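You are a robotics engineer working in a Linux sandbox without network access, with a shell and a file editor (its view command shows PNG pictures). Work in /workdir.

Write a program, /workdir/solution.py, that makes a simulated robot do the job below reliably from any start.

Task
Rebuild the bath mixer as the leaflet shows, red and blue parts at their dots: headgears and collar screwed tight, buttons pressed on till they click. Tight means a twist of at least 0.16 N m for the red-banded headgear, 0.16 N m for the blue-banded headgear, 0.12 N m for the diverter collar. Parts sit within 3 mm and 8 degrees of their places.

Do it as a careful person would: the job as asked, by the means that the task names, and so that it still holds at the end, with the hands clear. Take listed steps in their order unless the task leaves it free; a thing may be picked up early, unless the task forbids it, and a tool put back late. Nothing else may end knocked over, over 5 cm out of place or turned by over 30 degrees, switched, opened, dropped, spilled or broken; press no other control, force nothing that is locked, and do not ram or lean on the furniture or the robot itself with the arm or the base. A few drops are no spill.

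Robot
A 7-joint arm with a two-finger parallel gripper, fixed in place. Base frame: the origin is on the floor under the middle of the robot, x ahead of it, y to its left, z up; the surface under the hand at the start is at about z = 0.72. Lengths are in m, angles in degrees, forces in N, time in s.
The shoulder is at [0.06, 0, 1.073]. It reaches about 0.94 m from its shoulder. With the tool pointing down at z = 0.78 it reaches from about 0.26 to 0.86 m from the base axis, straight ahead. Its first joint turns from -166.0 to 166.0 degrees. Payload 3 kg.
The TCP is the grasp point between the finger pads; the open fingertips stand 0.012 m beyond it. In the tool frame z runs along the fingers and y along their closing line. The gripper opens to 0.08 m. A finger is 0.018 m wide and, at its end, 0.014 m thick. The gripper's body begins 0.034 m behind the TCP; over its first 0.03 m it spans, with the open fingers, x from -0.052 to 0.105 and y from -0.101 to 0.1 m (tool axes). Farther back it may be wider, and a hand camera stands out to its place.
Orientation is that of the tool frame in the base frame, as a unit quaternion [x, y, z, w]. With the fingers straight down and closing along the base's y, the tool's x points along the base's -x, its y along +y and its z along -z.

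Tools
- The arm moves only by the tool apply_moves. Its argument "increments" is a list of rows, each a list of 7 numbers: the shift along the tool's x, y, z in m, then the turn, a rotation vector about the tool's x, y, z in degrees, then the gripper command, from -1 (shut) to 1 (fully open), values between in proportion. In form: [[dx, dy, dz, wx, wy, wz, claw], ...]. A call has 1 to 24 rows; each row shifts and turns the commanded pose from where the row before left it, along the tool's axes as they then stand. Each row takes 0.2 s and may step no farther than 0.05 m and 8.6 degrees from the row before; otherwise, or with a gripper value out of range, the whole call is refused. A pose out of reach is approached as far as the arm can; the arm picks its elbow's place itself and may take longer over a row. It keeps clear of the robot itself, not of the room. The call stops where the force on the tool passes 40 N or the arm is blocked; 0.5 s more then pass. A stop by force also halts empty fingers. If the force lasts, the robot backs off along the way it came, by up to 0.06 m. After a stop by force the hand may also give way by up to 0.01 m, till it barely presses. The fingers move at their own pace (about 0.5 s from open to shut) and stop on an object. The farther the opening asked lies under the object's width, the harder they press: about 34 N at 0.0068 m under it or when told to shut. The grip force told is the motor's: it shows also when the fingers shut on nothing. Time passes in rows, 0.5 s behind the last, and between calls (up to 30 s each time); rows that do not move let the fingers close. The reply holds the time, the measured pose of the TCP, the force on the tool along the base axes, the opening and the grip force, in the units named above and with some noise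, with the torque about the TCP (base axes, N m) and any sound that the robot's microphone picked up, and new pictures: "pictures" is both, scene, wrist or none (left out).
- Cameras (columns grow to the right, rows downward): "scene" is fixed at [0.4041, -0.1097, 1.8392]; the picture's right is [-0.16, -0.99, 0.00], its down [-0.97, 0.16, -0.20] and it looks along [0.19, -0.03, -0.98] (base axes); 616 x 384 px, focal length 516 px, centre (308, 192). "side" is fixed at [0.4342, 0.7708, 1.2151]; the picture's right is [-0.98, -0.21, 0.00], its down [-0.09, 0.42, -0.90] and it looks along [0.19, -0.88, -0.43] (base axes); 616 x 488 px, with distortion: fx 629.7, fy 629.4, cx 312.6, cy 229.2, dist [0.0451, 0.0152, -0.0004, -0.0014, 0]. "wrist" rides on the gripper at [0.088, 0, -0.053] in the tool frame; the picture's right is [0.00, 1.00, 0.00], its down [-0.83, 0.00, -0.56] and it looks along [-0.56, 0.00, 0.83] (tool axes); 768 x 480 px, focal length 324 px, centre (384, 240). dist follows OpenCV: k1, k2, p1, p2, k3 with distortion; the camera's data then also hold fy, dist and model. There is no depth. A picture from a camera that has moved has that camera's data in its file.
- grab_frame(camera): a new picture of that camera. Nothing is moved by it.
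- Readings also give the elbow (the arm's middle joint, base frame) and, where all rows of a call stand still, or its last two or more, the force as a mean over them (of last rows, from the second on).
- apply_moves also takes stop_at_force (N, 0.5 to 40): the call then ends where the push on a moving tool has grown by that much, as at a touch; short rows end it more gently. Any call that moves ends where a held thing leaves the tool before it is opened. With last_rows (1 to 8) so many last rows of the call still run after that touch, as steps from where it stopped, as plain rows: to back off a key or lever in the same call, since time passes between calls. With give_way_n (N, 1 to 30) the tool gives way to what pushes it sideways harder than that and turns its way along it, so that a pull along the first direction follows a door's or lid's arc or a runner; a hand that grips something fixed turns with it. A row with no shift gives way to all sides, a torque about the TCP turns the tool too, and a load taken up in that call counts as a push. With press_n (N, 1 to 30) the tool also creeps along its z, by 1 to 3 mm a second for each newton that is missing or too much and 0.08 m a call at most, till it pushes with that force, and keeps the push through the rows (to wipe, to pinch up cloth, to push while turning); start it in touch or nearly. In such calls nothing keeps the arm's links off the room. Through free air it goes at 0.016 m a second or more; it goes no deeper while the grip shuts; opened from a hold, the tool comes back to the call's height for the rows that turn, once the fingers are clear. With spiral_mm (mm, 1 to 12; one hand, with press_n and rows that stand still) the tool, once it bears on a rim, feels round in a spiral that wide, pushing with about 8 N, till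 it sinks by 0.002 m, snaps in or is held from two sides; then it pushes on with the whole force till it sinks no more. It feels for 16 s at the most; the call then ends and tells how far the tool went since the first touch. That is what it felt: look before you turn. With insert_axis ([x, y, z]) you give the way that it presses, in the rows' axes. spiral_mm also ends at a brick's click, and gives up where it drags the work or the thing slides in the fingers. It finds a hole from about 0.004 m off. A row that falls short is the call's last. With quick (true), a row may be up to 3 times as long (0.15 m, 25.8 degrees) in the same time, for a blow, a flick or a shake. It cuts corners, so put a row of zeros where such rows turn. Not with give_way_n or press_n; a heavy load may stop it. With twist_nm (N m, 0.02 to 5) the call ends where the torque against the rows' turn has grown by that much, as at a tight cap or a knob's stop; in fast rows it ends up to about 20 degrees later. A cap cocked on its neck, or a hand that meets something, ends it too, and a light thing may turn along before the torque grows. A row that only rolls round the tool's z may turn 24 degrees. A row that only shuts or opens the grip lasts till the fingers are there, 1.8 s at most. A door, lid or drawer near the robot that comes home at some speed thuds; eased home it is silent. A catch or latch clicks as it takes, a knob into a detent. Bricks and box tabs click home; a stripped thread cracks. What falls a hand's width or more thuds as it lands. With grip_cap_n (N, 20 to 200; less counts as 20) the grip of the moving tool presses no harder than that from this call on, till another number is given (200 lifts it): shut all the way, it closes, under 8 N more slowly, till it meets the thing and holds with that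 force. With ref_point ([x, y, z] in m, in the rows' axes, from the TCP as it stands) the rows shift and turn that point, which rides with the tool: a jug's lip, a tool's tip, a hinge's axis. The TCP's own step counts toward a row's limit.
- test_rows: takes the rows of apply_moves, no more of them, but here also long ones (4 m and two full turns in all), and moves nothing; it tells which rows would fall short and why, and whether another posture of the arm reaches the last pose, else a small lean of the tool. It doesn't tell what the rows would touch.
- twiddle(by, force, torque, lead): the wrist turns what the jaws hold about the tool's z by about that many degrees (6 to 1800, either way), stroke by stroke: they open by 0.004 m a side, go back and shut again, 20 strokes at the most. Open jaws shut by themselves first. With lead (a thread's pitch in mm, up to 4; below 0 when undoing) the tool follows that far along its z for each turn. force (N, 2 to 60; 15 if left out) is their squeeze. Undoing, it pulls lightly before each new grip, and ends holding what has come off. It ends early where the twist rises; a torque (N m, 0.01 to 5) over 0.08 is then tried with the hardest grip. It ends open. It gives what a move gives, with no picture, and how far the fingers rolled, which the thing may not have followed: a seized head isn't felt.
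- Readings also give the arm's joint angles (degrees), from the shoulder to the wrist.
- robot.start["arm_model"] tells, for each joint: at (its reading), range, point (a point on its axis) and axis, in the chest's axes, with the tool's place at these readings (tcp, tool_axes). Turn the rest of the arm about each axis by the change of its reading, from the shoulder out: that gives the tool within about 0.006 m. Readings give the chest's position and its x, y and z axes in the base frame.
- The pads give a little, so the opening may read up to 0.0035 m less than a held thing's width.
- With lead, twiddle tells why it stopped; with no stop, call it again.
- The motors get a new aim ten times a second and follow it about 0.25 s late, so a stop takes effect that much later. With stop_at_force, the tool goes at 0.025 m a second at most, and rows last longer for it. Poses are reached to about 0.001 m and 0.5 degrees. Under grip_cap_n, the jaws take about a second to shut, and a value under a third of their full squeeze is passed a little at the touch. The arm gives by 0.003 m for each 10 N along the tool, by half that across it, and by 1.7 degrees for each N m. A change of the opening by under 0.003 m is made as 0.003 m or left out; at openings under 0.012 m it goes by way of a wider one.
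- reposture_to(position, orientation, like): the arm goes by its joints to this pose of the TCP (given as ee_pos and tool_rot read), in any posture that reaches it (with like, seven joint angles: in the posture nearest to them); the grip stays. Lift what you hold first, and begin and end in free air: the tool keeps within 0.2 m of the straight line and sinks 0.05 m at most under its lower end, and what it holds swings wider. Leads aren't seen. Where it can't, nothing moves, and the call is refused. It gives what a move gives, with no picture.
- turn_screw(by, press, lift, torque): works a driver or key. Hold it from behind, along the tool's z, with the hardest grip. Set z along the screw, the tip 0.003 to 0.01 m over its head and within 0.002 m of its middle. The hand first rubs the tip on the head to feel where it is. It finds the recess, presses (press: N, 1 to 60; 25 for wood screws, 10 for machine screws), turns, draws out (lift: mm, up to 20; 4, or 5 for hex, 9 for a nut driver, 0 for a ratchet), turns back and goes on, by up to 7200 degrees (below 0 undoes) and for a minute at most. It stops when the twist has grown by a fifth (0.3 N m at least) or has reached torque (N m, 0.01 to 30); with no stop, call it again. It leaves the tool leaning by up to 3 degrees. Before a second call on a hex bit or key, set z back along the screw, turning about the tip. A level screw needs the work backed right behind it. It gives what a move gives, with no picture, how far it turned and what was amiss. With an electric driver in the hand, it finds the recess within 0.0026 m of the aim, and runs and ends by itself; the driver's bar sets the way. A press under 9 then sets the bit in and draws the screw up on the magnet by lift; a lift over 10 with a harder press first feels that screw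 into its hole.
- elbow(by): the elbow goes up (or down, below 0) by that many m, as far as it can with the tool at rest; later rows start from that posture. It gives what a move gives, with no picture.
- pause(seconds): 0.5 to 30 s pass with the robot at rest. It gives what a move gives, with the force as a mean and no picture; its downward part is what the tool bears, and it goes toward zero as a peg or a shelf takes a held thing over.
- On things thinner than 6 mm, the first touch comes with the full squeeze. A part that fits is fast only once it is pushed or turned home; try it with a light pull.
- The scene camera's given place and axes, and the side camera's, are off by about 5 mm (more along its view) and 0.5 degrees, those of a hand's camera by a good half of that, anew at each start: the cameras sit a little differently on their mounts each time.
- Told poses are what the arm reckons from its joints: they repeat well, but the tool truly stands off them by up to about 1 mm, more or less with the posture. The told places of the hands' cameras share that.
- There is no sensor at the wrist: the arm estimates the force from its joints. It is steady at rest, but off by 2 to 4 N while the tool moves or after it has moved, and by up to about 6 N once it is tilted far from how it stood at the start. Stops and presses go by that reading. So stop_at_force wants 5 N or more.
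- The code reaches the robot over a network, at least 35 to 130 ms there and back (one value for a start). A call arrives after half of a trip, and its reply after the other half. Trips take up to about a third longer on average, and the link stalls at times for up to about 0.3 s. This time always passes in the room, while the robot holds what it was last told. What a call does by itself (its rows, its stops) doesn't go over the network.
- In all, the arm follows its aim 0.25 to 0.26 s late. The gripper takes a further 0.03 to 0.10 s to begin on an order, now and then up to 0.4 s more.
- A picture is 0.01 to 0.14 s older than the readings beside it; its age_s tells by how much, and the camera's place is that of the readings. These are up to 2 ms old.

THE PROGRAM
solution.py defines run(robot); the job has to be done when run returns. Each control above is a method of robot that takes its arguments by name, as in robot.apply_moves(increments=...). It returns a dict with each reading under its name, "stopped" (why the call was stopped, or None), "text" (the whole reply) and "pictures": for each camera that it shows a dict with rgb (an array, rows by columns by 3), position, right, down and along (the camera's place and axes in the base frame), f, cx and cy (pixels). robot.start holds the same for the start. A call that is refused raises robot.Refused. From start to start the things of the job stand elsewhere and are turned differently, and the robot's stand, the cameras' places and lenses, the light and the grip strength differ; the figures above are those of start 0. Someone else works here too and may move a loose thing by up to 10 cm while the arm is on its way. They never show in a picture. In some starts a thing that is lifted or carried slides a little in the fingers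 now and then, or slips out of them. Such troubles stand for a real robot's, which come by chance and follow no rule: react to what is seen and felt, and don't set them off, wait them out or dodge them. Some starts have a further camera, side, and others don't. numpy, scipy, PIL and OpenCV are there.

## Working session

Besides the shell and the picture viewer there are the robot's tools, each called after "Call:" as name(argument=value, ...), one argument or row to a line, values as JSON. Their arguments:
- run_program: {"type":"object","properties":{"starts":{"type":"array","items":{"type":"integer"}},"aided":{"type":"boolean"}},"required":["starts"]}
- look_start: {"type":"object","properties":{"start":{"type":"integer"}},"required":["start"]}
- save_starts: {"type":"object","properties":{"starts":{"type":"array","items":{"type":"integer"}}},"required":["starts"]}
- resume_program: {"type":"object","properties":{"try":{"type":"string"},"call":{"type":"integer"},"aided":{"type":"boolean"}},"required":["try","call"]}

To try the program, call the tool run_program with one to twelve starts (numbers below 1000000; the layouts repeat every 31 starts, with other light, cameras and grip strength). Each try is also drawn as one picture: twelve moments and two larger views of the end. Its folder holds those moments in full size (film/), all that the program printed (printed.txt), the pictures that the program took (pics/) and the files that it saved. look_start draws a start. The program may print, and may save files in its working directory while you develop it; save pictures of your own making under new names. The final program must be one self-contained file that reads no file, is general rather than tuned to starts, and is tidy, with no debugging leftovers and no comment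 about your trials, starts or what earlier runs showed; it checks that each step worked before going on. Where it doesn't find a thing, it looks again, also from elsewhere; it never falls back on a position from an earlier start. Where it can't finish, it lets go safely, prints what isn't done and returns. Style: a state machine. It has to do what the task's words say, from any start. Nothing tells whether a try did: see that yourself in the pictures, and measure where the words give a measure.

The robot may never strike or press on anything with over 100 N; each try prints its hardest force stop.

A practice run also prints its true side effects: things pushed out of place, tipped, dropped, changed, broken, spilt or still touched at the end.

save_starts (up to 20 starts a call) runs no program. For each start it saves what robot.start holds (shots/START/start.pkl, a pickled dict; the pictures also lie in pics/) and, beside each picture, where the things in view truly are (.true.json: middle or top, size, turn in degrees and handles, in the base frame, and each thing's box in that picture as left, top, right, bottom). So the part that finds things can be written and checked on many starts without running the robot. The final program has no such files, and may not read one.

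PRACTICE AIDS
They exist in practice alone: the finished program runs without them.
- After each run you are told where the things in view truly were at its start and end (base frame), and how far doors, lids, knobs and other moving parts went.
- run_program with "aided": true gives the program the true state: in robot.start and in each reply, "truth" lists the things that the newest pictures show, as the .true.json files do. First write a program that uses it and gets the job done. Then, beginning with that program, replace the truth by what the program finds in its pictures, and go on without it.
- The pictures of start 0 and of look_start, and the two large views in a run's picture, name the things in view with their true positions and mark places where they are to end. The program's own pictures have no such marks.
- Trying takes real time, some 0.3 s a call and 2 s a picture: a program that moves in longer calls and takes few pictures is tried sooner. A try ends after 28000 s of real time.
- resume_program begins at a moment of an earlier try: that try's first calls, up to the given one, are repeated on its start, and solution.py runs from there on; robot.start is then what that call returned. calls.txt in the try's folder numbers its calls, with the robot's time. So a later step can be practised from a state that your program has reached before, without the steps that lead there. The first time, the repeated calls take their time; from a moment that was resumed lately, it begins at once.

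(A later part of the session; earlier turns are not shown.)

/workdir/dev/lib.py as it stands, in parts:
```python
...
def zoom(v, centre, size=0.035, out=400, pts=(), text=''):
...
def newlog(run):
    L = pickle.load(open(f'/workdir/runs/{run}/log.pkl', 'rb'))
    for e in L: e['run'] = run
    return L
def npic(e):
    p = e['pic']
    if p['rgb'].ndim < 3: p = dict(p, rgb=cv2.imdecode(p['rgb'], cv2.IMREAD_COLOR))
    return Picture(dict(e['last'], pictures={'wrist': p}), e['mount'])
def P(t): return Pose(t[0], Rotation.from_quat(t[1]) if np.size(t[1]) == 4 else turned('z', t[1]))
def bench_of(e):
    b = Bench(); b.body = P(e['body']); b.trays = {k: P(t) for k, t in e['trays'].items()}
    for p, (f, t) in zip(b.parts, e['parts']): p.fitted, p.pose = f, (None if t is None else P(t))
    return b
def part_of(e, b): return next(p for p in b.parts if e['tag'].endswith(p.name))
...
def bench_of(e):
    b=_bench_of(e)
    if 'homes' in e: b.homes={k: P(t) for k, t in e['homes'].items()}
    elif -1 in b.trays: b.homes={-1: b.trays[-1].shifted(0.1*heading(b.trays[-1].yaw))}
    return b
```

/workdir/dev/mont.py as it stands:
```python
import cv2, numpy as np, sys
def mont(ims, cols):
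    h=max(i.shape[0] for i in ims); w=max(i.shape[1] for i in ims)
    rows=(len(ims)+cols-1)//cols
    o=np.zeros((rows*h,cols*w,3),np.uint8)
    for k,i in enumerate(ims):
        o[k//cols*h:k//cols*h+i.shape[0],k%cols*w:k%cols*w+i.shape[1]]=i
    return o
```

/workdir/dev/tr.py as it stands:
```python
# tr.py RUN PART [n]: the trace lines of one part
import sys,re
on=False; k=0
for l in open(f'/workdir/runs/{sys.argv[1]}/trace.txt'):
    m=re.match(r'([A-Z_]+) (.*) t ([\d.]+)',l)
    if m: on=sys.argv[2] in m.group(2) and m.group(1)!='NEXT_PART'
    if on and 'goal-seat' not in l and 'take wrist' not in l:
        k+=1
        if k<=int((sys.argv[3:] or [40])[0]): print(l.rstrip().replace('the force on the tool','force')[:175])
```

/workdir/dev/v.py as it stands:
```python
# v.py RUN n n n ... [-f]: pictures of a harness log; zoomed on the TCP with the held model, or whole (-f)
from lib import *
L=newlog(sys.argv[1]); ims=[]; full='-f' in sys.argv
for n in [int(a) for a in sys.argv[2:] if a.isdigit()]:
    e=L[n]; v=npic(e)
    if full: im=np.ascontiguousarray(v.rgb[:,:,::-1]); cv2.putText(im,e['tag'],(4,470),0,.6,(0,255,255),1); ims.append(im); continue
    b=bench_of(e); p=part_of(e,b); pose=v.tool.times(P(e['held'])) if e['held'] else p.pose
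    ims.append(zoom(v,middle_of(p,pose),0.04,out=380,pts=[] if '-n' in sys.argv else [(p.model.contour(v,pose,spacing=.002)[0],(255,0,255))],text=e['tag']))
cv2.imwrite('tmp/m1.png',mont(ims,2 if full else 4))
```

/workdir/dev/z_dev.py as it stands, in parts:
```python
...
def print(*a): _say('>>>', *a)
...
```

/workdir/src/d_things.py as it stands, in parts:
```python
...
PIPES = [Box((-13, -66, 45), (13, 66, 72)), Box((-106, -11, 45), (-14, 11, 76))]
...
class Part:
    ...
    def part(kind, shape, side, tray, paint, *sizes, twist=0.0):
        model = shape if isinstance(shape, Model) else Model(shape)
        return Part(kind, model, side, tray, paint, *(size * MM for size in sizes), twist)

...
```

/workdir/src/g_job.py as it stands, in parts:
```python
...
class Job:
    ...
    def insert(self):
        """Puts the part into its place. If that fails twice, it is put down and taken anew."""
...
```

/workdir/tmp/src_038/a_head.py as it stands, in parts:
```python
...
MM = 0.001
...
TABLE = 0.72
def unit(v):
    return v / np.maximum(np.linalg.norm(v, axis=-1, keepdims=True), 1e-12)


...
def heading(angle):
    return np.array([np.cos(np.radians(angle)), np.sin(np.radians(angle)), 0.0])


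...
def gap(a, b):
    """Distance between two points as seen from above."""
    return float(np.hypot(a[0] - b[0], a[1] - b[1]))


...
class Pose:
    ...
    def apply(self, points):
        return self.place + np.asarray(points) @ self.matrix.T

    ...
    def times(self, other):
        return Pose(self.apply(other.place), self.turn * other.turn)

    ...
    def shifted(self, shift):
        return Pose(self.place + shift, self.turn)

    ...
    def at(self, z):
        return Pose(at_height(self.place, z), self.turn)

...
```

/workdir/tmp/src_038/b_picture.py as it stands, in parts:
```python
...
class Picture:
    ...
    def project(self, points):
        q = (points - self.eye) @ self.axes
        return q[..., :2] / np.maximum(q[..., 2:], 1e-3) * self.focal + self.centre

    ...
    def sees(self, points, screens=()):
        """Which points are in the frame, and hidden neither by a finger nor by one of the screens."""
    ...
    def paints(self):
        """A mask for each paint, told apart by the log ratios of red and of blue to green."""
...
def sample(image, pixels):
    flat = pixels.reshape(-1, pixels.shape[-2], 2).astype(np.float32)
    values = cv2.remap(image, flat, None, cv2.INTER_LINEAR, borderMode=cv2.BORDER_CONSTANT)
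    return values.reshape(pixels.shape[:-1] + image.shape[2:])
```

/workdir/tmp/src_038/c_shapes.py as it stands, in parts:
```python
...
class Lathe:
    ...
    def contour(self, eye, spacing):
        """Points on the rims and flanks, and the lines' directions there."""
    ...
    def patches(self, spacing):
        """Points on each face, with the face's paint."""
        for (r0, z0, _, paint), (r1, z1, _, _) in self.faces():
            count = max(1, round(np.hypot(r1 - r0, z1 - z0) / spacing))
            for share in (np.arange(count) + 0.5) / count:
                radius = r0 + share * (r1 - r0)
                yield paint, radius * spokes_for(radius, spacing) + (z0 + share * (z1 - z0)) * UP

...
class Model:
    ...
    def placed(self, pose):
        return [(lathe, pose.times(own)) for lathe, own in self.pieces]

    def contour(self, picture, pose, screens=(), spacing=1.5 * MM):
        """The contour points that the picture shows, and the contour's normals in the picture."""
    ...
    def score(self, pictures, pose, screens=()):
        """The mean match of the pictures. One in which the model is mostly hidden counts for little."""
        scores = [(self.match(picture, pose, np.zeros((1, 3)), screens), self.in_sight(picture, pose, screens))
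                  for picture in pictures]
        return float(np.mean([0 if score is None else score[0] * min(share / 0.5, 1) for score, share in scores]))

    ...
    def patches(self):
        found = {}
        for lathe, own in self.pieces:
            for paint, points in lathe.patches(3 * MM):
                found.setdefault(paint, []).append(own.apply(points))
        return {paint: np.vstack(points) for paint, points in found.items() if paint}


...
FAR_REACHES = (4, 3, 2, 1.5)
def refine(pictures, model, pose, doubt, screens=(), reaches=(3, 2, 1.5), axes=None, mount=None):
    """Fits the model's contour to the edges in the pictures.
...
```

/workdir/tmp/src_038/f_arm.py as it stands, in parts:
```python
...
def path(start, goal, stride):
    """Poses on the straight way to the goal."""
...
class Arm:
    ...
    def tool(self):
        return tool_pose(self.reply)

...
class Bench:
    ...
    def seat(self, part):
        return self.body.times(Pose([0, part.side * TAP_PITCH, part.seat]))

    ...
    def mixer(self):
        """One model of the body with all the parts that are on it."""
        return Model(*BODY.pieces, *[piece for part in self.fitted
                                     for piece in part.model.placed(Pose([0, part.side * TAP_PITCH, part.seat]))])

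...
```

```bash
cd /workdir && python3 dev/tr.py 040_start54 "piston" 130 | cut -c1-150
```

```text
SURVEY diverter piston t 37.1
    leads #12 ['err [-1.5  0.   0. ] tilt 0 yaw -45.0 lean 0']
MEASURE diverter piston t 42.4
    pin #15 0.74 z 3.5 lean 0.0 yaw 36.7 err [-0.8  0.5 -0.5] tilt 0 yaw -45.0
PICK diverter piston t 52.5
    grip wrist 4 tilt 0 open 28 cost 0.0 room 17.9
    gripped [ 0.2  0.  33.1] w 12.0 g 44.2
CARRY diverter piston t 70.2
INJECT diverter piston far
>>> The diverter piston slipped out of the fingers.
SEARCH diverter piston t 76.0
    leads #18 ['err [-1.  2. -1.] tilt 0 yaw -46.0 lean 0', 'err [  3.4  34.4 -43.2] tilt 0 yaw -46.0 lean 95']
MEASURE diverter piston t 77.9
    pin #21 0.59 z 29.7 lean 0.0 yaw 36.7 err [-1.2  1.1 -0.3] tilt 0 yaw -46.0
    any #21 0.60 z 29.7 lean 0.2 yaw 36.7 err [-1.2  1.2 -0.3] tilt 0 yaw -46.0
PICK diverter piston t 88.8
    grip wrist -17 tilt 0 open 28 cost 0.0 room -0.6
    gripped [-0.4  0.  33.5] w 12.0 g 44.3
CARRY diverter piston t 115.0
>>> The diverter piston slipped out of the fingers.
SEARCH diverter piston t 117.5
    leads #24 ['err [-1.1 -1.6  1.8] tilt 95 yaw -1.0 lean 95']
MEASURE diverter piston t 119.7
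    pin #27 0.54 z 8.5 lean 95.0 yaw 36.7 err [-0.7  0.5 -1.5] tilt 95 yaw -1.0
    any #27 0.56 z 8.7 lean 94.8 yaw 36.9 err [-0.9  0.4 -1.2] tilt 95 yaw -1.0
PICK diverter piston t 132.6
    grip wrist 73 tilt 0 open 40 cost 29.6 room -4.6
SLIDE diverter piston t 132.6
    wipe [40.  0.  0.] F [-7.0, -5.7, 10.2] z 0.6 None
SURVEY diverter piston t 165.6
    leads #28 []
MEASURE diverter piston t 170.6
SEARCH diverter piston t 170.6
    leads #29 ['err [-1.1 -0.1  1.8] tilt 95 yaw -7.0 lean 95']
MEASURE diverter piston t 174.5
    pin #32 0.51 z 8.9 lean 95.0 yaw 33.7 err [-0.9  0.1 -1.1] tilt 95 yaw -7.0
    any #32 0.54 z 8.9 lean 95.0 yaw 43.2 err [-0.9  0.2 -1.1] tilt 95 yaw -7.0
PICK diverter piston t 185.2
    grip None
SLIDE diverter piston t 185.2
    wipe [40.  0.  0.] F [-0.6, 0.0, -1.3] z 0.6 None
SURVEY diverter piston t 218.7
    leads #33 []
MEASURE diverter piston t 223.6
SEARCH diverter piston t 223.6
    leads #34 ['err [-1.6 -0.6  1.8] tilt 91 yaw 3.0 lean 95']
MEASURE diverter piston t 227.3
    pin #37 0.50 z 8.2 lean 95.0 yaw 30.7 err [-0.6  0.6 -1.8] tilt 91 yaw 3.0
    any #37 0.52 z 7.2 lean 91.5 yaw 13.2 err [-0.8  0.4 -1.4] tilt 91 yaw 3.0
PICK diverter piston t 238.0
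    grip None
SEARCH diverter piston t 238.0
    leads #38 ['err [ 0.4 -0.1  1.8] tilt 91 yaw 3.0 lean 95', 'err [-27.9 -48.   28.8] tilt 91 yaw 3.0 lean 95']
MEASURE diverter piston t 258.2
    pin #41 0.48 z 8.5 lean 95.0 yaw 30.7 err [-0.4  0.3 -1.5] tilt 91 yaw 3.0
    any #41 0.52 z 7.4 lean 91.3 yaw 8.9 err [-0.6  0.1 -1.1] tilt 91 yaw 3.0
PICK diverter piston t 267.9
    grip None
SEARCH diverter piston t 267.9
    leads #42 ['err [-1.6  1.4  1.8] tilt 91 yaw 3.0 lean 95']
MEASURE diverter piston t 283.8
    pin #45 0.48 z 8.2 lean 95.0 yaw 27.7 err [-1.1  0.2 -1.8] tilt 91 yaw 3.0
    any #45 0.55 z 7.4 lean 91.8 yaw 18.7 err [-0.9  0.1 -1.3] tilt 91 yaw 3.0
PICK diverter piston t 293.6
    grip None
SEARCH diverter piston t 293.6
    leads #46 ['err [-2.1 -0.6  1.8] tilt 91 yaw 3.0 lean 95']
MEASURE diverter piston t 311.9
    pin #49 0.47 z 8.5 lean 95.0 yaw 30.7 err [-0.7  0.2 -1.5] tilt 91 yaw 3.0
    any #49 0.52 z 7.8 lean 92.0 yaw 37.1 err [-1.  0. -1.] tilt 91 yaw 3.0
PICK diverter piston t 323.1
    grip None
SEARCH diverter piston t 323.1
    leads #50 ['err [-0.1 -1.6  1.8] tilt 91 yaw 3.0 lean 95']
MEASURE diverter piston t 338.7
    pin #53 0.51 z 8.6 lean 95.0 yaw 30.7 err [-0.7  0.3 -1.4] tilt 91 yaw 3.0
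    any #53 0.54 z 7.7 lean 91.3 yaw 40.0 err [-0.8 -0.1 -0.8] tilt 91 yaw 3.0
PICK diverter piston t 350.9
    grip None
SEARCH diverter piston t 350.9
    leads #54 ['err [-27.9 -91.5  28.8] tilt 91 yaw 3.0 lean 95']
MEASURE diverter piston t 366.8
    pin #57 -0.01 z 34.3 lean 95.0 yaw -41.3 err [-22.7 -90.4  24.3] tilt 91 yaw 3.0
    any #57 0.00 z 21.5 lean 0.0 yaw 36.7 err [-16.3 -79.9  36.5] tilt 91 yaw 3.0
    pin #60 -0.01 z 49.0 lean 95.0 yaw -41.3 err [-36.7 -80.3  39. ] tilt 91 yaw 3.0
    any #60 0.09 z -2.8 lean 0.0 yaw 36.7 err [-33.2 -78.6  12.2] tilt 91 yaw 3.0
MEASURE diverter piston t 391.5
SEARCH diverter piston t 391.5
    leads #61 ['err [ 140.4 -197.    28.8] tilt 91 yaw 3.0 lean 95', 'err [ 116.1 -199.5   28.8] tilt 91 yaw 3.0 lean 95']
MEASURE diverter piston t 403.2
    pin #64 -0.09 z 42.5 lean 95.0 yaw 36.7 err [ 147.4 -200.2   32.5] tilt 91 yaw 3.0
    any #64 0.22 z 13.3 lean 25.1 yaw 34.0 err [ 126.  -199.4   26.2] tilt 91 yaw 3.0
    pin #67 -0.09 z 33.7 lean 95.0 yaw 36.7 err [ 140.1 -194.3   23.7] tilt 91 yaw 3.0
    any #67 0.11 z 35.8 lean 94.4 yaw -29.7 err [ 153.6 -180.8   26. ] tilt 91 yaw 3.0
MEASURE diverter piston t 424.9
    pin #70 -0.16 z 34.3 lean 95.0 yaw -41.3 err [ 116.6 -197.9   24.3] tilt 91 yaw 3.0
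    any #70 0.15 z 30.7 lean 75.5 yaw -39.3 err [ 124.1 -199.7   28.4] tilt 91 yaw 3.0
    pin #73 -0.01 z 43.0 lean 95.0 yaw -41.3 err [ 128.2 -202.    33. ] tilt 91 yaw 3.0
    any #73 0.09 z 10.9 lean 0.0 yaw 36.7 err [ 122.5 -196.5   25.9] tilt 91 yaw 3.0
MEASURE diverter piston t 453.3
SEARCH diverter piston t 453.3
    leads #77 ['err [-361.  -294.1    1.8] tilt 91 yaw 3.0 lean 95', 'err [-347.9 -296.1    1.8] tilt 91 yaw 3.0 lean 95']
MEASURE diverter piston t 486.1
    pin #80 -0.39 z 21.1 lean 95.0 yaw 42.7 err [-369.9 -292.2   11.1] tilt 91 yaw 3.0
    any #80 -0.09 z -16.0 lean 4.9 yaw 36.7 err [-355.5 -305.7   -1.1] tilt 91 yaw 3.0
    pin #83 -0.35 z 4.0 lean 95.0 yaw 39.7 err [-354.9 -300.7   -6. ] tilt 91 yaw 3.0
    any #83 -0.08 z -14.8 lean 0.0 yaw 36.7 err [-352.6 -311.5    0.2] tilt 91 yaw 3.0
MEASURE diverter piston t 514.1
    pin #86 -0.41 z 1.9 lean 95.0 yaw -36.9 err [-348.  -304.9   -8.1] tilt 91 yaw 3.0
    any #86 -0.08 z -23.0 lean 0.0 yaw 36.7 err [-359.9 -311.7   -8. ] tilt 91 yaw 3.0
    pin #89 -0.40 z 4.6 lean 95.0 yaw -33.9 err [-357.5 -288.9   -5.5] tilt 91 yaw 3.0
    any #89 -0.10 z -23.0 lean 0.0 yaw 36.7 err [-342.4 -312.7   -8. ] tilt 91 yaw 3.0
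MEASURE diverter piston t 548.1
SEARCH diverter piston t 548.1
    leads #92 ['err [-508.5 -204.6    1.8] tilt 91 yaw 3.0 lean 95']
MEASURE diverter piston t 573.0
    pin #95 -0.36 z 20.4 lean 95.0 yaw 39.7 err [-499.8 -213.8   10.4] tilt 91 yaw 3.0
    any #95 -0.10 z -25.3 lean 0.0 yaw 36.7 err [-499.8 -204.8  -10.3] tilt 91 yaw 3.0
    pin #98 -0.37 z 20.9 lean 95.0 yaw 33.7 err [-511.1 -199.6   10.9] tilt 91 yaw 3.0
    any #98 -0.07 z -12.0 lean 0.0 yaw 36.7 err [-512.4 -185.7    3. ] tilt 91 yaw 3.0
MEASURE diverter piston t 608.1
SEARCH diverter piston t 608.1
    leads #100 ['err [ 231.2 -263.3    1.8] tilt 91 yaw 3.0 lean 95']
MEASURE diverter piston t 629.1
    pin #103 -0.19 z 21.1 lean 95.0 yaw -9.3 err [ 221.2 -274.2   11.1] tilt 91 yaw 3.0
    any #103 -0.02 z -6.1 lean 95.0 yaw 42.7 err [ 222.3 -286.3  -16.1] tilt 91 yaw 3.0
    pin #106 -0.23 z 20.0 lean 95.0 yaw -9.3 err [ 222.  -274.5   10. ] tilt 91 yaw 3.0
    any #106 -0.05 z -1.0 lean 95.0 yaw 36.7 err [ 215.4 -285.6  -11. ] tilt 91 yaw 3.0
MEASURE diverter piston t 660.9
SEARCH diverter piston t 660.9
```

```bash
cd /workdir && sed -n 370,382p runs/040_start59/trace.txt | cut -c1-160; ./py - <<'EOF'
from lib import *
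L=newlog('040_start59')
for i in range(199,212): print(L[i]['tag'], L[i]['last']['ee_pos'], L[i]['last']['text'].split('joint angles: ')[1].split(']')[0])
EOF
./py dev/v.py 040_start59 200 201 202 204 205 206 -f
```

```text
    held #199 0.56 [-0.1 -0.  13.8] lean 0.2 w 18.6 err [ 1.7 -0.7  1.4] tilt 0 yaw -13.0
    stop in row 17: the force on the tool c snap F [-2.7, 0.5, 1.8] T -0.07 wrist 3 w 18.6 z 0.8636 foot 129.9
    goal-seat [ 1.5 -0.4  0. ] F [1.6, 0.4, -0.9]
CHECK hot button t 1487.7
    on_ #202 0.72 z 130.0 lean 0.0 yaw 0.0 err [ 1.5 -0.7  1. ] tilt 0 yaw -12.0
MEASURE_BODY hot button t 1496.3
    body [685.1 -19.9 720. ] -1.1 mount [-1.8 -2.1 -3.7 -2.1  0.6  1. ]
MEASURE_BODY hot button t 1508.1
    body [685.1 -20.1 720. ] -1.1 mount [-1.8 -2.1 -3.7 -2.1  0.6  1. ]
MEASURE_BODY hot button t 1519.1
    body [685.1 -19.7 720. ] -1.1 mount [-1.8 -2.1 -3.7 -2.1  0.6  1. ]
MEASURE_BODY hot button t 1530.1
    body [685.4 -19.9 720. ] -1.1 mount [-1.8 -2.1 -3.7 -2.1  0.6  1. ]
199_INSERT_hot button [0.6866, 0.0703, 0.8882] [133.8, -47.9, -119.4, 105.9, -49.6, 57.7, 27.2
200_CHECK_hot button [0.6854, 0.0715, 0.8959] [128.1, -57.5, -108.9, 104.8, -60.5, 66.4, -50.5
201_CHECK_hot button [0.6857, 0.0715, 0.8957] [133.2, -47.7, -118.2, 105.8, -49.4, 58.7, 29.5
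202_CHECK_hot button [0.6851, 0.0711, 0.8962] [142.4, -37.8, -131.1, 107.4, -36.1, 51.7, 107.5
203_MEASURE_BODY_hot button [0.655, -0.0185, 0.9701] [115.2, -36.5, -109.1, 112.8, -40.4, 60.6, 25.5
204_MEASURE_BODY_hot button [0.6856, -0.0201, 0.9203] [120.0, -50.3, -110.9, 106.1, -53.0, 63.8, -18.6
205_MEASURE_BODY_hot button [0.6856, -0.0201, 0.9205] [128.8, -38.3, -124.2, 107.3, -38.4, 55.7, 73.9
206_MEASURE_BODY_hot button [0.655, -0.0189, 0.9702] [115.2, -36.3, -109.2, 112.9, -40.3, 60.3, 25.6
207_MEASURE_BODY_hot button [0.6851, -0.0201, 0.9199] [120.2, -50.2, -111.1, 106.0, -52.9, 63.8, -18.5
208_MEASURE_BODY_hot button [0.6855, -0.02, 0.9199] [128.6, -38.3, -124.2, 107.6, -38.1, 55.1, 73.8
209_MEASURE_BODY_hot button [0.6555, -0.0189, 0.9702] [115.5, -36.3, -109.5, 112.6, -39.9, 60.7, 25.2
210_MEASURE_BODY_hot button [0.6858, -0.0195, 0.9203] [120.2, -50.0, -111.2, 106.2, -53.0, 63.4, -18.6
211_MEASURE_BODY_hot button [0.6856, -0.0199, 0.9206] [128.8, -38.0, -124.4, 107.7, -38.1, 55.2, 73.8
```

View /workdir/tmp/m1.png

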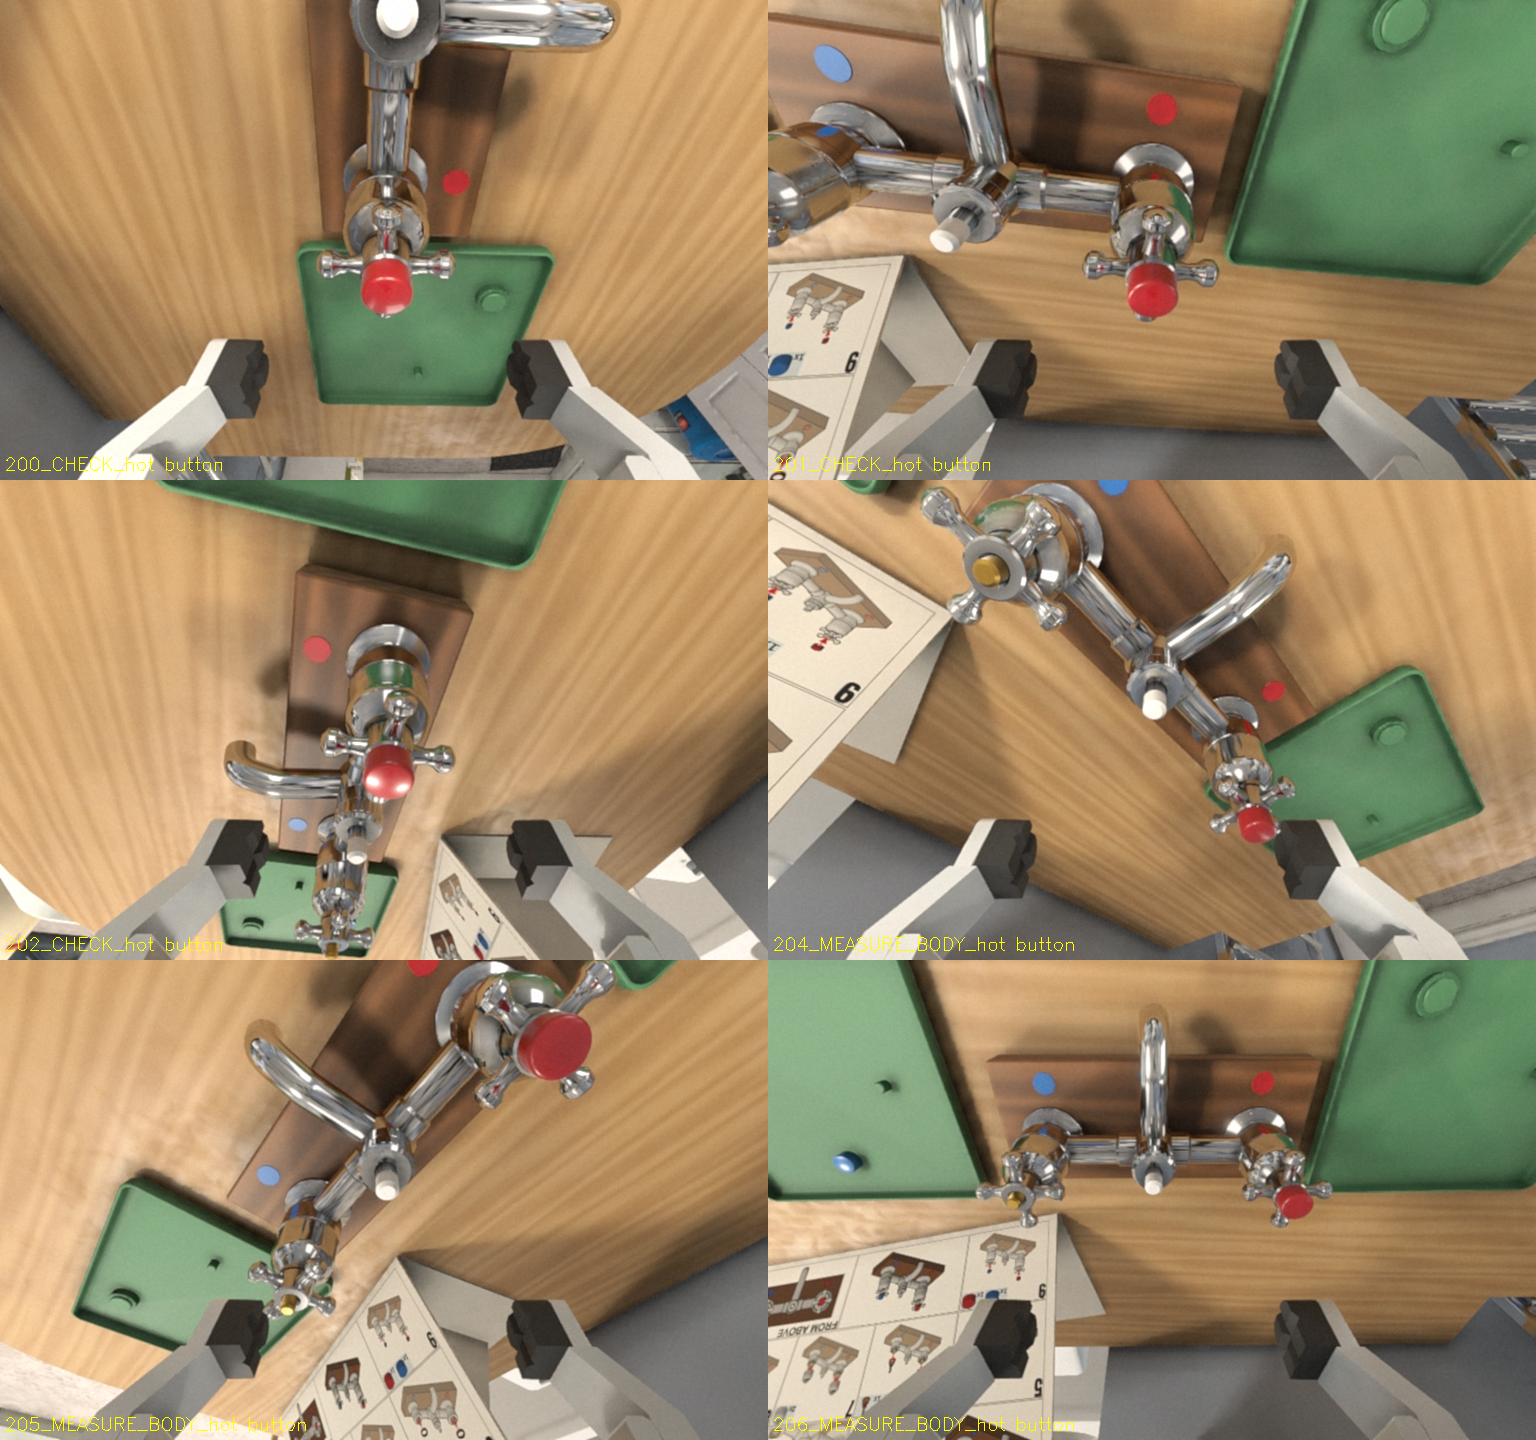

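```bash
cd /workdir && ./py - <<'EOF'
from lib import *
L=newlog('040_start59')
for ids in ([203,204,205],[206,207,208],[200,201,202]):
    ps=[npic(L[i]) for i in ids]; b=bench_of(L[ids[-1]+1]); m=b.mixer()
    body=refine(ps,m,b.body.at(TABLE),[0.005,0.005,MM,0,0,2],reaches=FAR_REACHES)
    print(ids,body.place,[round(m.score([p],body),2) for p in ps])
    mount=L[ids[0]]['mount'].copy()
    body=refine(ps,m,b.body.at(TABLE),[0.005,0.005,MM,0,0,2],reaches=FAR_REACHES,mount=mount)
    print('  mount',body.place,[round(m.score([p],body),2) for p in ps],mount*1000)
# scores in all CHECKs of several runs, by stage
for run in ('040_start59','040_start60','040_start41','040_start118'):
    L=newlog(run); out=[]
    for i,e in enumerate(L[:-1]):
        if '_CHECK_' in e['tag'] and '_CHECK_' not in L[i+1]['tag']:
            ps=[npic(x) for x in L[i-2:i+1]]; b=bench_of(e); part=part_of(e,b); m=b.mixer(); sc=part.model.placed(b.seat(part))
            body=refine(ps,m,b.body,[2*MM,2*MM,0,0,0,1],sc,FAR_REACHES)
            j=e['last']['text'].split('joint angles: ')[1].split(']')[0].strip('[').split(',')
            out.append(f"{m.score(ps,body,sc):.2f}(q3 {float(j[2]):.0f})")
    print(run,' '.join(out))
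EOF
```

```text
[203, 204, 205] [ 0.6851 -0.0198  0.7213] [0.3, 0.3, 0.28]
  mount [ 0.6849 -0.0197  0.7199] [0.3, 0.32, 0.29] [-2.1863 -3.7744 -2.7819 -5.7897  2.7466 -0.8907]
[206, 207, 208] [ 0.685  -0.0198  0.7213] [0.28, 0.31, 0.3]
  mount [ 0.6848 -0.0198  0.7199] [0.29, 0.32, 0.31] [-2.4836 -3.5675 -2.674  -5.1206  4.3064 -2.3559]
[200, 201, 202] [ 0.6848 -0.0197  0.722 ] [0.21, 0.25, 0.29]
  mount [ 0.685  -0.0196  0.72  ] [0.21, 0.25, 0.29] [-1.58   -2.801  -1.8914 -0.4716 -0.1862  0.4212]
040_start59 0.75(q3 -26) 0.74(q3 -49) 0.60(q3 -48) 0.55(q3 -27) 0.51(q3 -44) 0.50(q3 -23) 0.60(q3 -41) 0.59(q3 -48) 0.48(q3 -40) 0.44(q3 -20) 0.47(q3 -14) 0.45(q3 -43) 0.30(q3 -131)
040_start60 0.83(q3 -9) 0.77(q3 -38) 0.69(q3 -6) 0.68(q3 -34) 0.60(q3 -5) 0.65(q3 -32) 0.66(q3 -64) 0.65(q3 -69) 0.59(q3 -39) 0.57(q3 -132) 0.54(q3 -114) 0.49(q3 -96) 0.51(q3 -101) 0.52(q3 -112)
040_start41 0.80(q3 -10) 0.77(q3 12) 0.64(q3 -9) 0.63(q3 -0) 0.55(q3 -9) 0.62(q3 1) 0.64(q3 -12) 0.59(q3 -20) 0.56(q3 -14) 0.56(q3 4) 0.48(q3 11) 0.42(q3 -5) 0.49(q3 -23) 0.46(q3 -4)
040_start118 0.80(q3 -5) 0.76(q3 -13) 0.64(q3 22) 0.62(q3 -14) 0.55(q3 23) 0.55(q3 -13) 0.66(q3 -9) 0.63(q3 -18) 0.58(q3 20) 0.58(q3 -17) 0.50(q3 -12) 0.48(q3 7) 0.50(q3 18) 0.51(q3 -17)
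```

```bash
cd /workdir && ./py - <<'EOF'
from lib import *
L=newlog('040_start59')
ims=[]
for i in (203,204,201):
    v=npic(L[i]); b=bench_of(L[206]); m=b.mixer(); body=b.body
    sh={}
    for paint,own in m.patches.items():
        pts=body.apply(own); pts=pts[v.sees(pts,m.placed(body))]
        if len(pts)>=4: sh[paint]=(len(pts),round(float(sample(v.paints[paint]|v.glare,v.project(pts[None])).mean()),2))
    print(i,sh,unit(v.eye-body.place)[2])
    ims.append(zoom(v,body.apply([0,0.09,0.11]),0.06,out=600,pts=[(m.contour(v,body,spacing=.002)[0],(255,0,255))]))
cv2.imwrite('tmp/m1.png',np.hstack(ims))
EOF
```

```text
203 {'brass': (32, 0.12), 'grey': (121, 0.81)} 0.9310506944814457
204 {'brass': (32, 0.12), 'grey': (118, 0.85)} 0.9442277995059942
201 {'brass': (16, 0.0), 'grey': (100, 0.86)} 0.8901371845181182
```

View /workdir/tmp/m1.png

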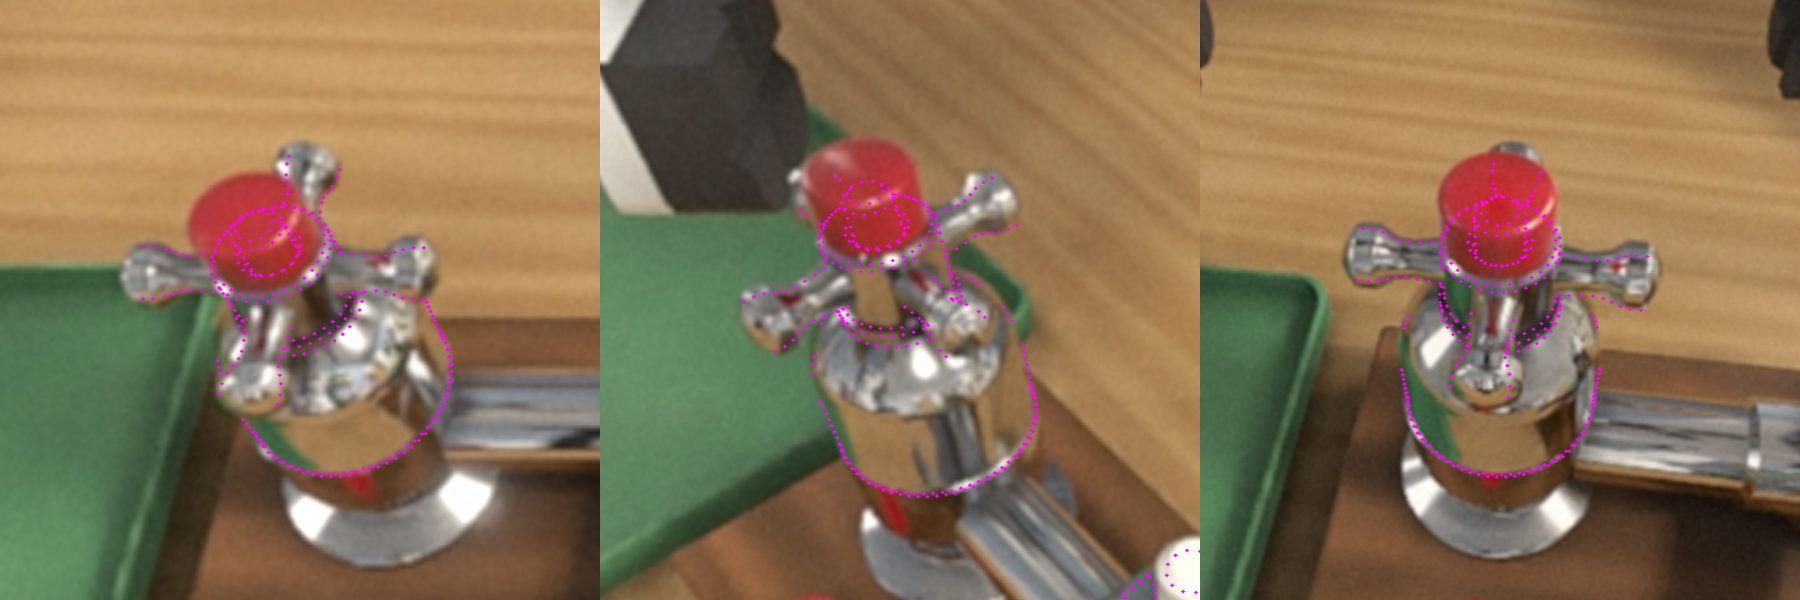

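```bash
cd /workdir && python3 dev/tr.py 040_start14 "cold shroud" 75 | cut -c1-150; ./py dev/v.py 040_start54 26 31 36 38 -f
```

```text
SURVEY cold shroud t 1283.2
    leads #150 ['err [-0.5 -0.5  0.5] tilt 0 yaw 131.0 lean 0']
MEASURE cold shroud t 1289.1
    pin #153 0.55 z 3.1 lean 0.0 yaw 43.5 err [ 0.  -0.2 -0.4] tilt 0 yaw 131.0
PICK cold shroud t 1298.9
    grip wrist 1 tilt 0 open 59 cost 0.0 room 26.2
    gripped [-0.5  0.  20.1] w 42.6 g 30.9
CARRY cold shroud t 1318.2
INJECT cold shroud low
>>> The cold shroud slipped out of the fingers.
SEARCH cold shroud t 1321.6
    leads #156 ['err [ 0.3  0.3 -0.9] tilt 131 yaw 166.0 lean 130', 'err [-13.   -4.5  -3.5] tilt 131 yaw 166.0 lean 180']
MEASURE cold shroud t 1323.6
    pin #159 0.54 z 35.8 lean 130.0 yaw -16.4 err [ 0.   0.2 -0.1] tilt 131 yaw 166.0
    any #159 0.55 z 35.9 lean 130.2 yaw -14.2 err [-0.1  0.4 -0. ] tilt 131 yaw 166.0
MEASURE cold shroud t 1338.5
    pin #162 0.31 z 34.2 lean 180.0 yaw 43.5 err [-4.6 -1.3 -8.3] tilt 131 yaw 166.0
    any #162 0.61 z 35.7 lean 130.5 yaw -36.1 err [-0.4  0.4 -0.3] tilt 131 yaw 166.0
MEASURE cold shroud t 1362.1
SEARCH cold shroud t 1362.1
    leads #163 ['err [-0.2  0.3 -0.9] tilt 131 yaw 166.0 lean 130', 'err [-25.4   4.6  -0.9] tilt 131 yaw 166.0 lean 130']
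MEASURE cold shroud t 1383.8
    pin #166 0.55 z 35.6 lean 130.0 yaw -16.4 err [-0.   0.1 -0.3] tilt 131 yaw 166.0
    any #166 0.56 z 35.8 lean 130.1 yaw -14.2 err [-0.2  0.3 -0.2] tilt 131 yaw 166.0
MEASURE cold shroud t 1395.5
    pin #169 0.15 z 26.5 lean 130.0 yaw -21.9 err [-24.6  12.6  -9.4] tilt 131 yaw 166.0
    any #169 0.32 z 32.0 lean 114.2 yaw -9.4 err [-7.8 -1.6  0.5] tilt 131 yaw 166.0
    pin #172 0.16 z 43.5 lean 130.0 yaw -15.9 err [-14.    3.1   7.6] tilt 131 yaw 166.0
    any #172 0.38 z 23.2 lean 92.9 yaw 15.2 err [-9.3  1.7 -1.7] tilt 131 yaw 166.0
MEASURE cold shroud t 1440.3
    pin #175 0.22 z 26.6 lean 92.9 yaw 9.2 err [-9.3  1.2  1.6] tilt 131 yaw 166.0
    any #175 0.58 z 35.8 lean 130.5 yaw -36.2 err [-0.3  0.4 -0.2] tilt 131 yaw 166.0
MEASURE cold shroud t 1464.8
SEARCH cold shroud t 1464.8
    leads #176 ['err [-0.2  0.8 -0.9] tilt 131 yaw 166.0 lean 130', 'err [-16.5 -15.5  -0.9] tilt 131 yaw 166.0 lean 130']
MEASURE cold shroud t 1486.8
    pin #179 0.57 z 35.7 lean 130.0 yaw -16.4 err [-0.1  0.1 -0.2] tilt 131 yaw 166.0
    any #179 0.57 z 35.7 lean 130.0 yaw -16.4 err [-0.1  0.1 -0.2] tilt 131 yaw 166.0
MEASURE cold shroud t 1499.4
    pin #182 0.19 z 43.7 lean 130.0 yaw 12.1 err [-7.6 -4.7  7.8] tilt 131 yaw 166.0
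    any #182 0.52 z 34.9 lean 134.7 yaw -40.9 err [ 0.2  0.1 -2.1] tilt 131 yaw 166.0
MEASURE cold shroud t 1524.2
SEARCH cold shroud t 1524.2
    leads #183 ['err [-0.2  0.8 -0.9] tilt 131 yaw 166.0 lean 130', 'err [-20.1   7.3  -0.9] tilt 131 yaw 166.0 lean 130']
MEASURE cold shroud t 1543.7
    pin #186 0.55 z 35.6 lean 130.0 yaw -16.4 err [ 0.1  0.2 -0.3] tilt 131 yaw 166.0
    any #186 0.58 z 35.5 lean 129.2 yaw -13.0 err [-0.2  0.3 -0.2] tilt 131 yaw 166.0
MEASURE cold shroud t 1560.2
    pin #189 0.16 z 42.8 lean 130.0 yaw 31.4 err [-8.7  2.8  6.9] tilt 131 yaw 166.0
    any #189 0.55 z 35.1 lean 132.5 yaw 0.4 err [-0.1  0.  -1.4] tilt 131 yaw 166.0
MEASURE cold shroud t 1583.3
SEARCH cold shroud t 1583.3
    leads #190 ['err [ 0.8 -6.8 -0.9] tilt 131 yaw 166.0 lean 130', 'err [-1.6  5.1 -0.9] tilt 131 yaw 166.0 lean 130']
MEASURE cold shroud t 1603.2
    pin #193 0.25 z 26.6 lean 130.0 yaw 22.3 err [ 2.1 -4.6 -9.3] tilt 131 yaw 166.0
    any #193 0.56 z 35.4 lean 128.4 yaw -17.4 err [-0.1  0.3 -0.1] tilt 131 yaw 166.0
MEASURE cold shroud t 1620.0
    pin #196 0.37 z 34.6 lean 130.0 yaw 12.8 err [-0.9  2.2 -1.3] tilt 131 yaw 166.0
    any #196 0.57 z 35.8 lean 129.2 yaw -17.3 err [-0.3  0.4  0.1] tilt 131 yaw 166.0
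MEASURE cold shroud t 1644.2
SEARCH cold shroud t 1644.2
    leads #197 ['err [-0.2  0.8 -0.9] tilt 131 yaw 166.0 lean 130', 'err [-25.8   2.3  -0.9] tilt 131 yaw 166.0 lean 130']
MEASURE cold shroud t 1665.4
    pin #200 0.53 z 34.4 lean 130.0 yaw -13.4 err [ 0.1  0.2 -1.5] tilt 131 yaw 166.0
    any #200 0.57 z 35.7 lean 130.5 yaw -17.2 err [-0.1  0.3 -0.3] tilt 131 yaw 166.0
MEASURE cold shroud t 1682.6
    pin #203 0.16 z 25.0 lean 130.0 yaw -1.7 err [-24.1  12.8 -10.9] tilt 131 yaw 166.0
    any #203 0.27 z 34.6 lean 180.0 yaw 43.5 err [-7.2 -2.1 -7.9] tilt 131 yaw 166.0
    pin #206 0.18 z 45.2 lean 130.0 yaw 1.3 err [-18.7  -5.    9.3] tilt 131 yaw 166.0
    any #206 0.41 z 34.9 lean 156.7 yaw 11.7 err [-8.9  2.4 -6.1] tilt 131 yaw 166.0
MEASURE cold shroud t 1728.9
    pin #209 0.24 z 34.3 lean 156.7 yaw 11.7 err [-2.2 -0.1 -6.7] tilt 131 yaw 166.0
    any #209 0.57 z 35.7 lean 130.6 yaw -36.2 err [-0.3  0.5 -0.3] tilt 131 yaw 166.0
MEASURE cold shroud t 1755.5
SEARCH cold shroud t 1755.5
```

View /workdir/tmp/m1.png

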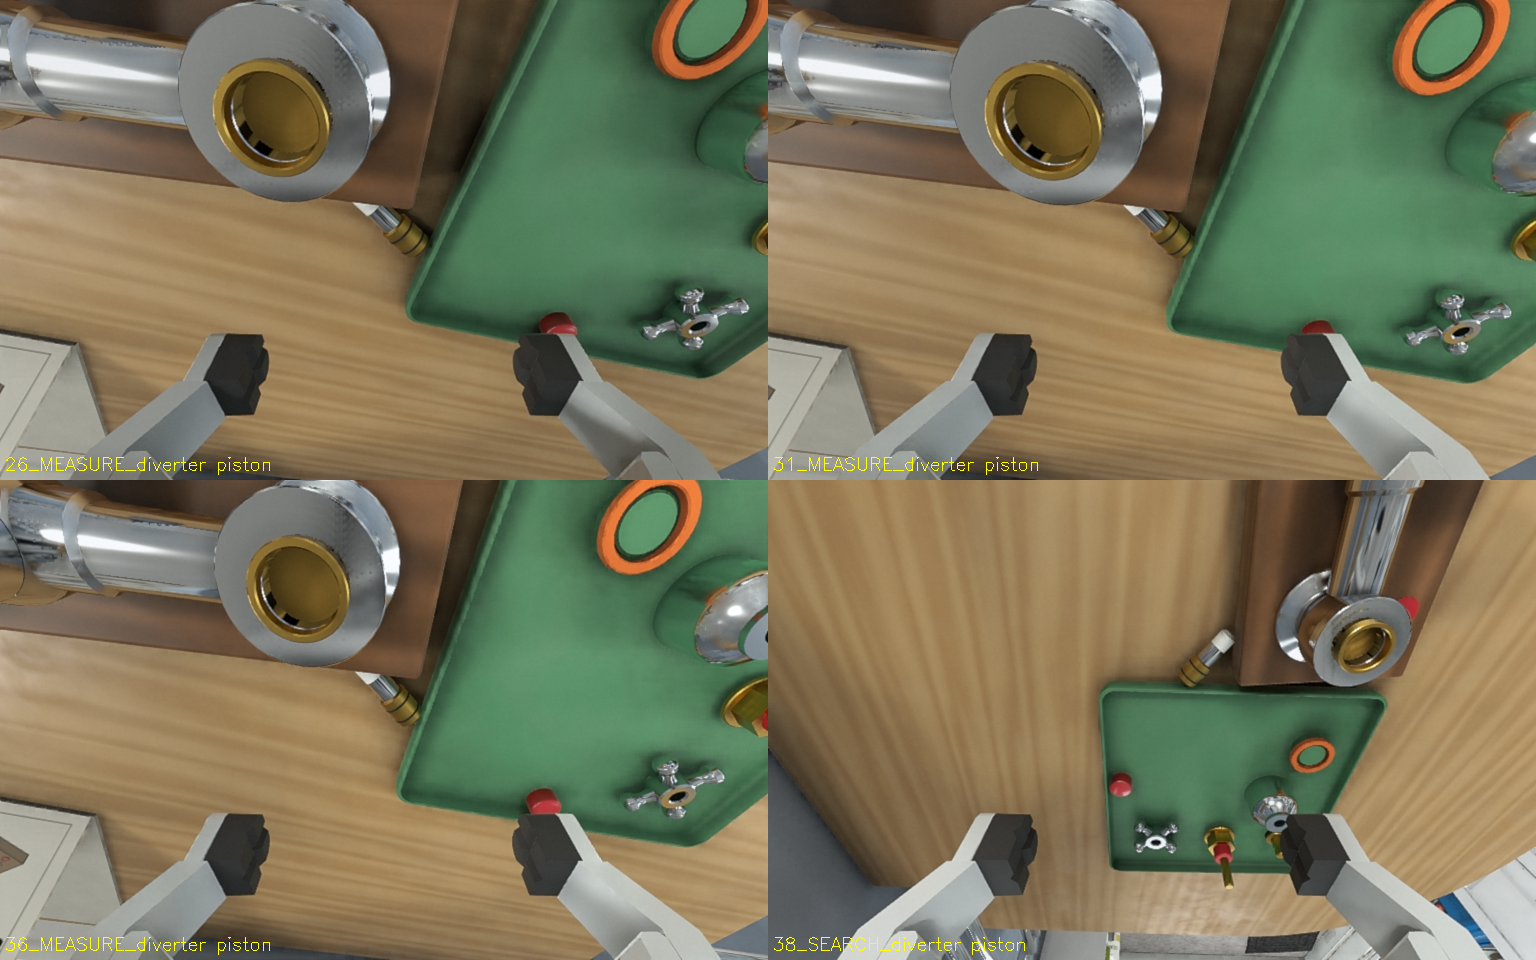

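```bash
cd /workdir && cat > tmp/tm.py <<'EOF'
import sys; sys.path.insert(0,'/workdir/dev')
from lib import *
from multiprocessing import Pool
def f(run):
    L=newlog(run); out=[]; rng=np.random.default_rng(1)
    for i,e in enumerate(L[:-1]):
        chk='_CHECK_' in e['tag'] and '_CHECK_' not in L[i+1]['tag']; car='_CARRY_' in e['tag'] and e['held']
        if not (chk or car): continue
        b=bench_of(e); part=part_of(e,b)
        if chk:
            ps=[npic(x) for x in L[i-2:i+1]]; sc=part.model.placed(b.seat(part)); doubt=[2*MM,2*MM,0,0,0,1]; re=FAR_REACHES
        else:
            ps=[npic(e)]; sc=part.model.placed(ps[0].tool.times(P(e['held'])))+[(box,b.body) for box in PIPES]; doubt=[MM,MM,0,0,0,0.5]; re=(3,2,1.5)
        m=b.mixer(); plain=b.mixer(); plain.patches={}
        body=refine(ps,m,b.body,doubt,sc,re)
        off=b.body.shifted(rng.uniform(0.006,0.03)*heading(rng.uniform(0,360))); wrong=refine(ps,m,off,doubt,sc,re)
        out.append(('check' if chk else 'carry',part.kind,m.score(ps,body,sc),plain.score(ps,body,sc),plain.score(ps,wrong,sc) if gap(wrong.place,body.place)>0.003 else np.nan,run))
    return out
runs=[os.path.basename(p) for p in sorted(glob.glob('runs/040_*')+glob.glob('runs/039_*')+glob.glob('runs/034_*'))]
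with Pool(4) as P_: R=[r for o in P_.map(f,runs) for r in o]
for st in ('carry','check'):
    for k in ('piston','collar','jumper','ring','headgear','shroud','handle','button'):
        a=np.array([r[2:5] for r in R if r[0]==st and r[1]==k])
        print(st,k,len(a),'painted min/5%',np.percentile(a[:,0],[0,5]).round(2),'plain',np.percentile(a[:,1],[0,5,50]).round(2),'wrong 50/95/max',np.nanpercentile(a[:,2],[50,95,100]).round(2))
EOF
OMP_NUM_THREADS=1 timeout 570 python3 tmp/tm.py; nproc
```

```text
carry piston 27 painted min/5% [0.71 0.76] plain [0.71 0.76 0.79] wrong 50/95/max [-0.05 -0.02 -0.01]
carry collar 28 painted min/5% [0.61 0.62] plain [0.62 0.63 0.71] wrong 50/95/max [-0.03  0.02  0.03]
carry jumper 54 painted min/5% [0.59 0.63] plain [0.61 0.63 0.68] wrong 50/95/max [-0.04  0.02  0.05]
carry ring 54 painted min/5% [0.56 0.59] plain [0.56 0.59 0.65] wrong 50/95/max [-0.02  0.06  0.06]
carry headgear 54 painted min/5% [0.55 0.6 ] plain [0.55 0.6  0.66] wrong 50/95/max [0.01 0.1  0.12]
carry shroud 53 painted min/5% [0.6 0.6] plain [0.6  0.6  0.63] wrong 50/95/max [-0.03  0.14  0.16]
carry handle 54 painted min/5% [0.5  0.53] plain [0.5  0.53 0.6 ] wrong 50/95/max [-0.02  0.04  0.06]
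carry button 74 painted min/5% [0.28 0.41] plain [0.29 0.45 0.53] wrong 50/95/max [-0.03  0.02  0.09]
check piston 27 painted min/5% [0.75 0.75] plain [0.75 0.75 0.8 ] wrong 50/95/max [0.02 0.05 0.05]
check collar 28 painted min/5% [0.69 0.74] plain [0.69 0.74 0.77] wrong 50/95/max [-0.06 -0.03 -0.03]
check jumper 54 painted min/5% [0.55 0.58] plain [0.55 0.58 0.64] wrong 50/95/max [-0.02  0.01  0.01]
check ring 54 painted min/5% [0.5  0.51] plain [0.55 0.58 0.63] wrong 50/95/max [-0.03  0.01  0.01]
check headgear 54 painted min/5% [0.57 0.58] plain [0.58 0.59 0.64] wrong 50/95/max [-0.06 -0.02  0.  ]
check shroud 53 painted min/5% [0.44 0.51] plain [0.48 0.53 0.57] wrong 50/95/max [-0.07 -0.02 -0.02]
check handle 52 painted min/5% [0.4  0.41] plain [0.46 0.48 0.52] wrong 50/95/max [-0.02  0.01  0.02]
check button 49 painted min/5% [0.3  0.45] plain [0.33 0.46 0.5 ] wrong 50/95/max [-0.01  0.02  0.04]
2
```

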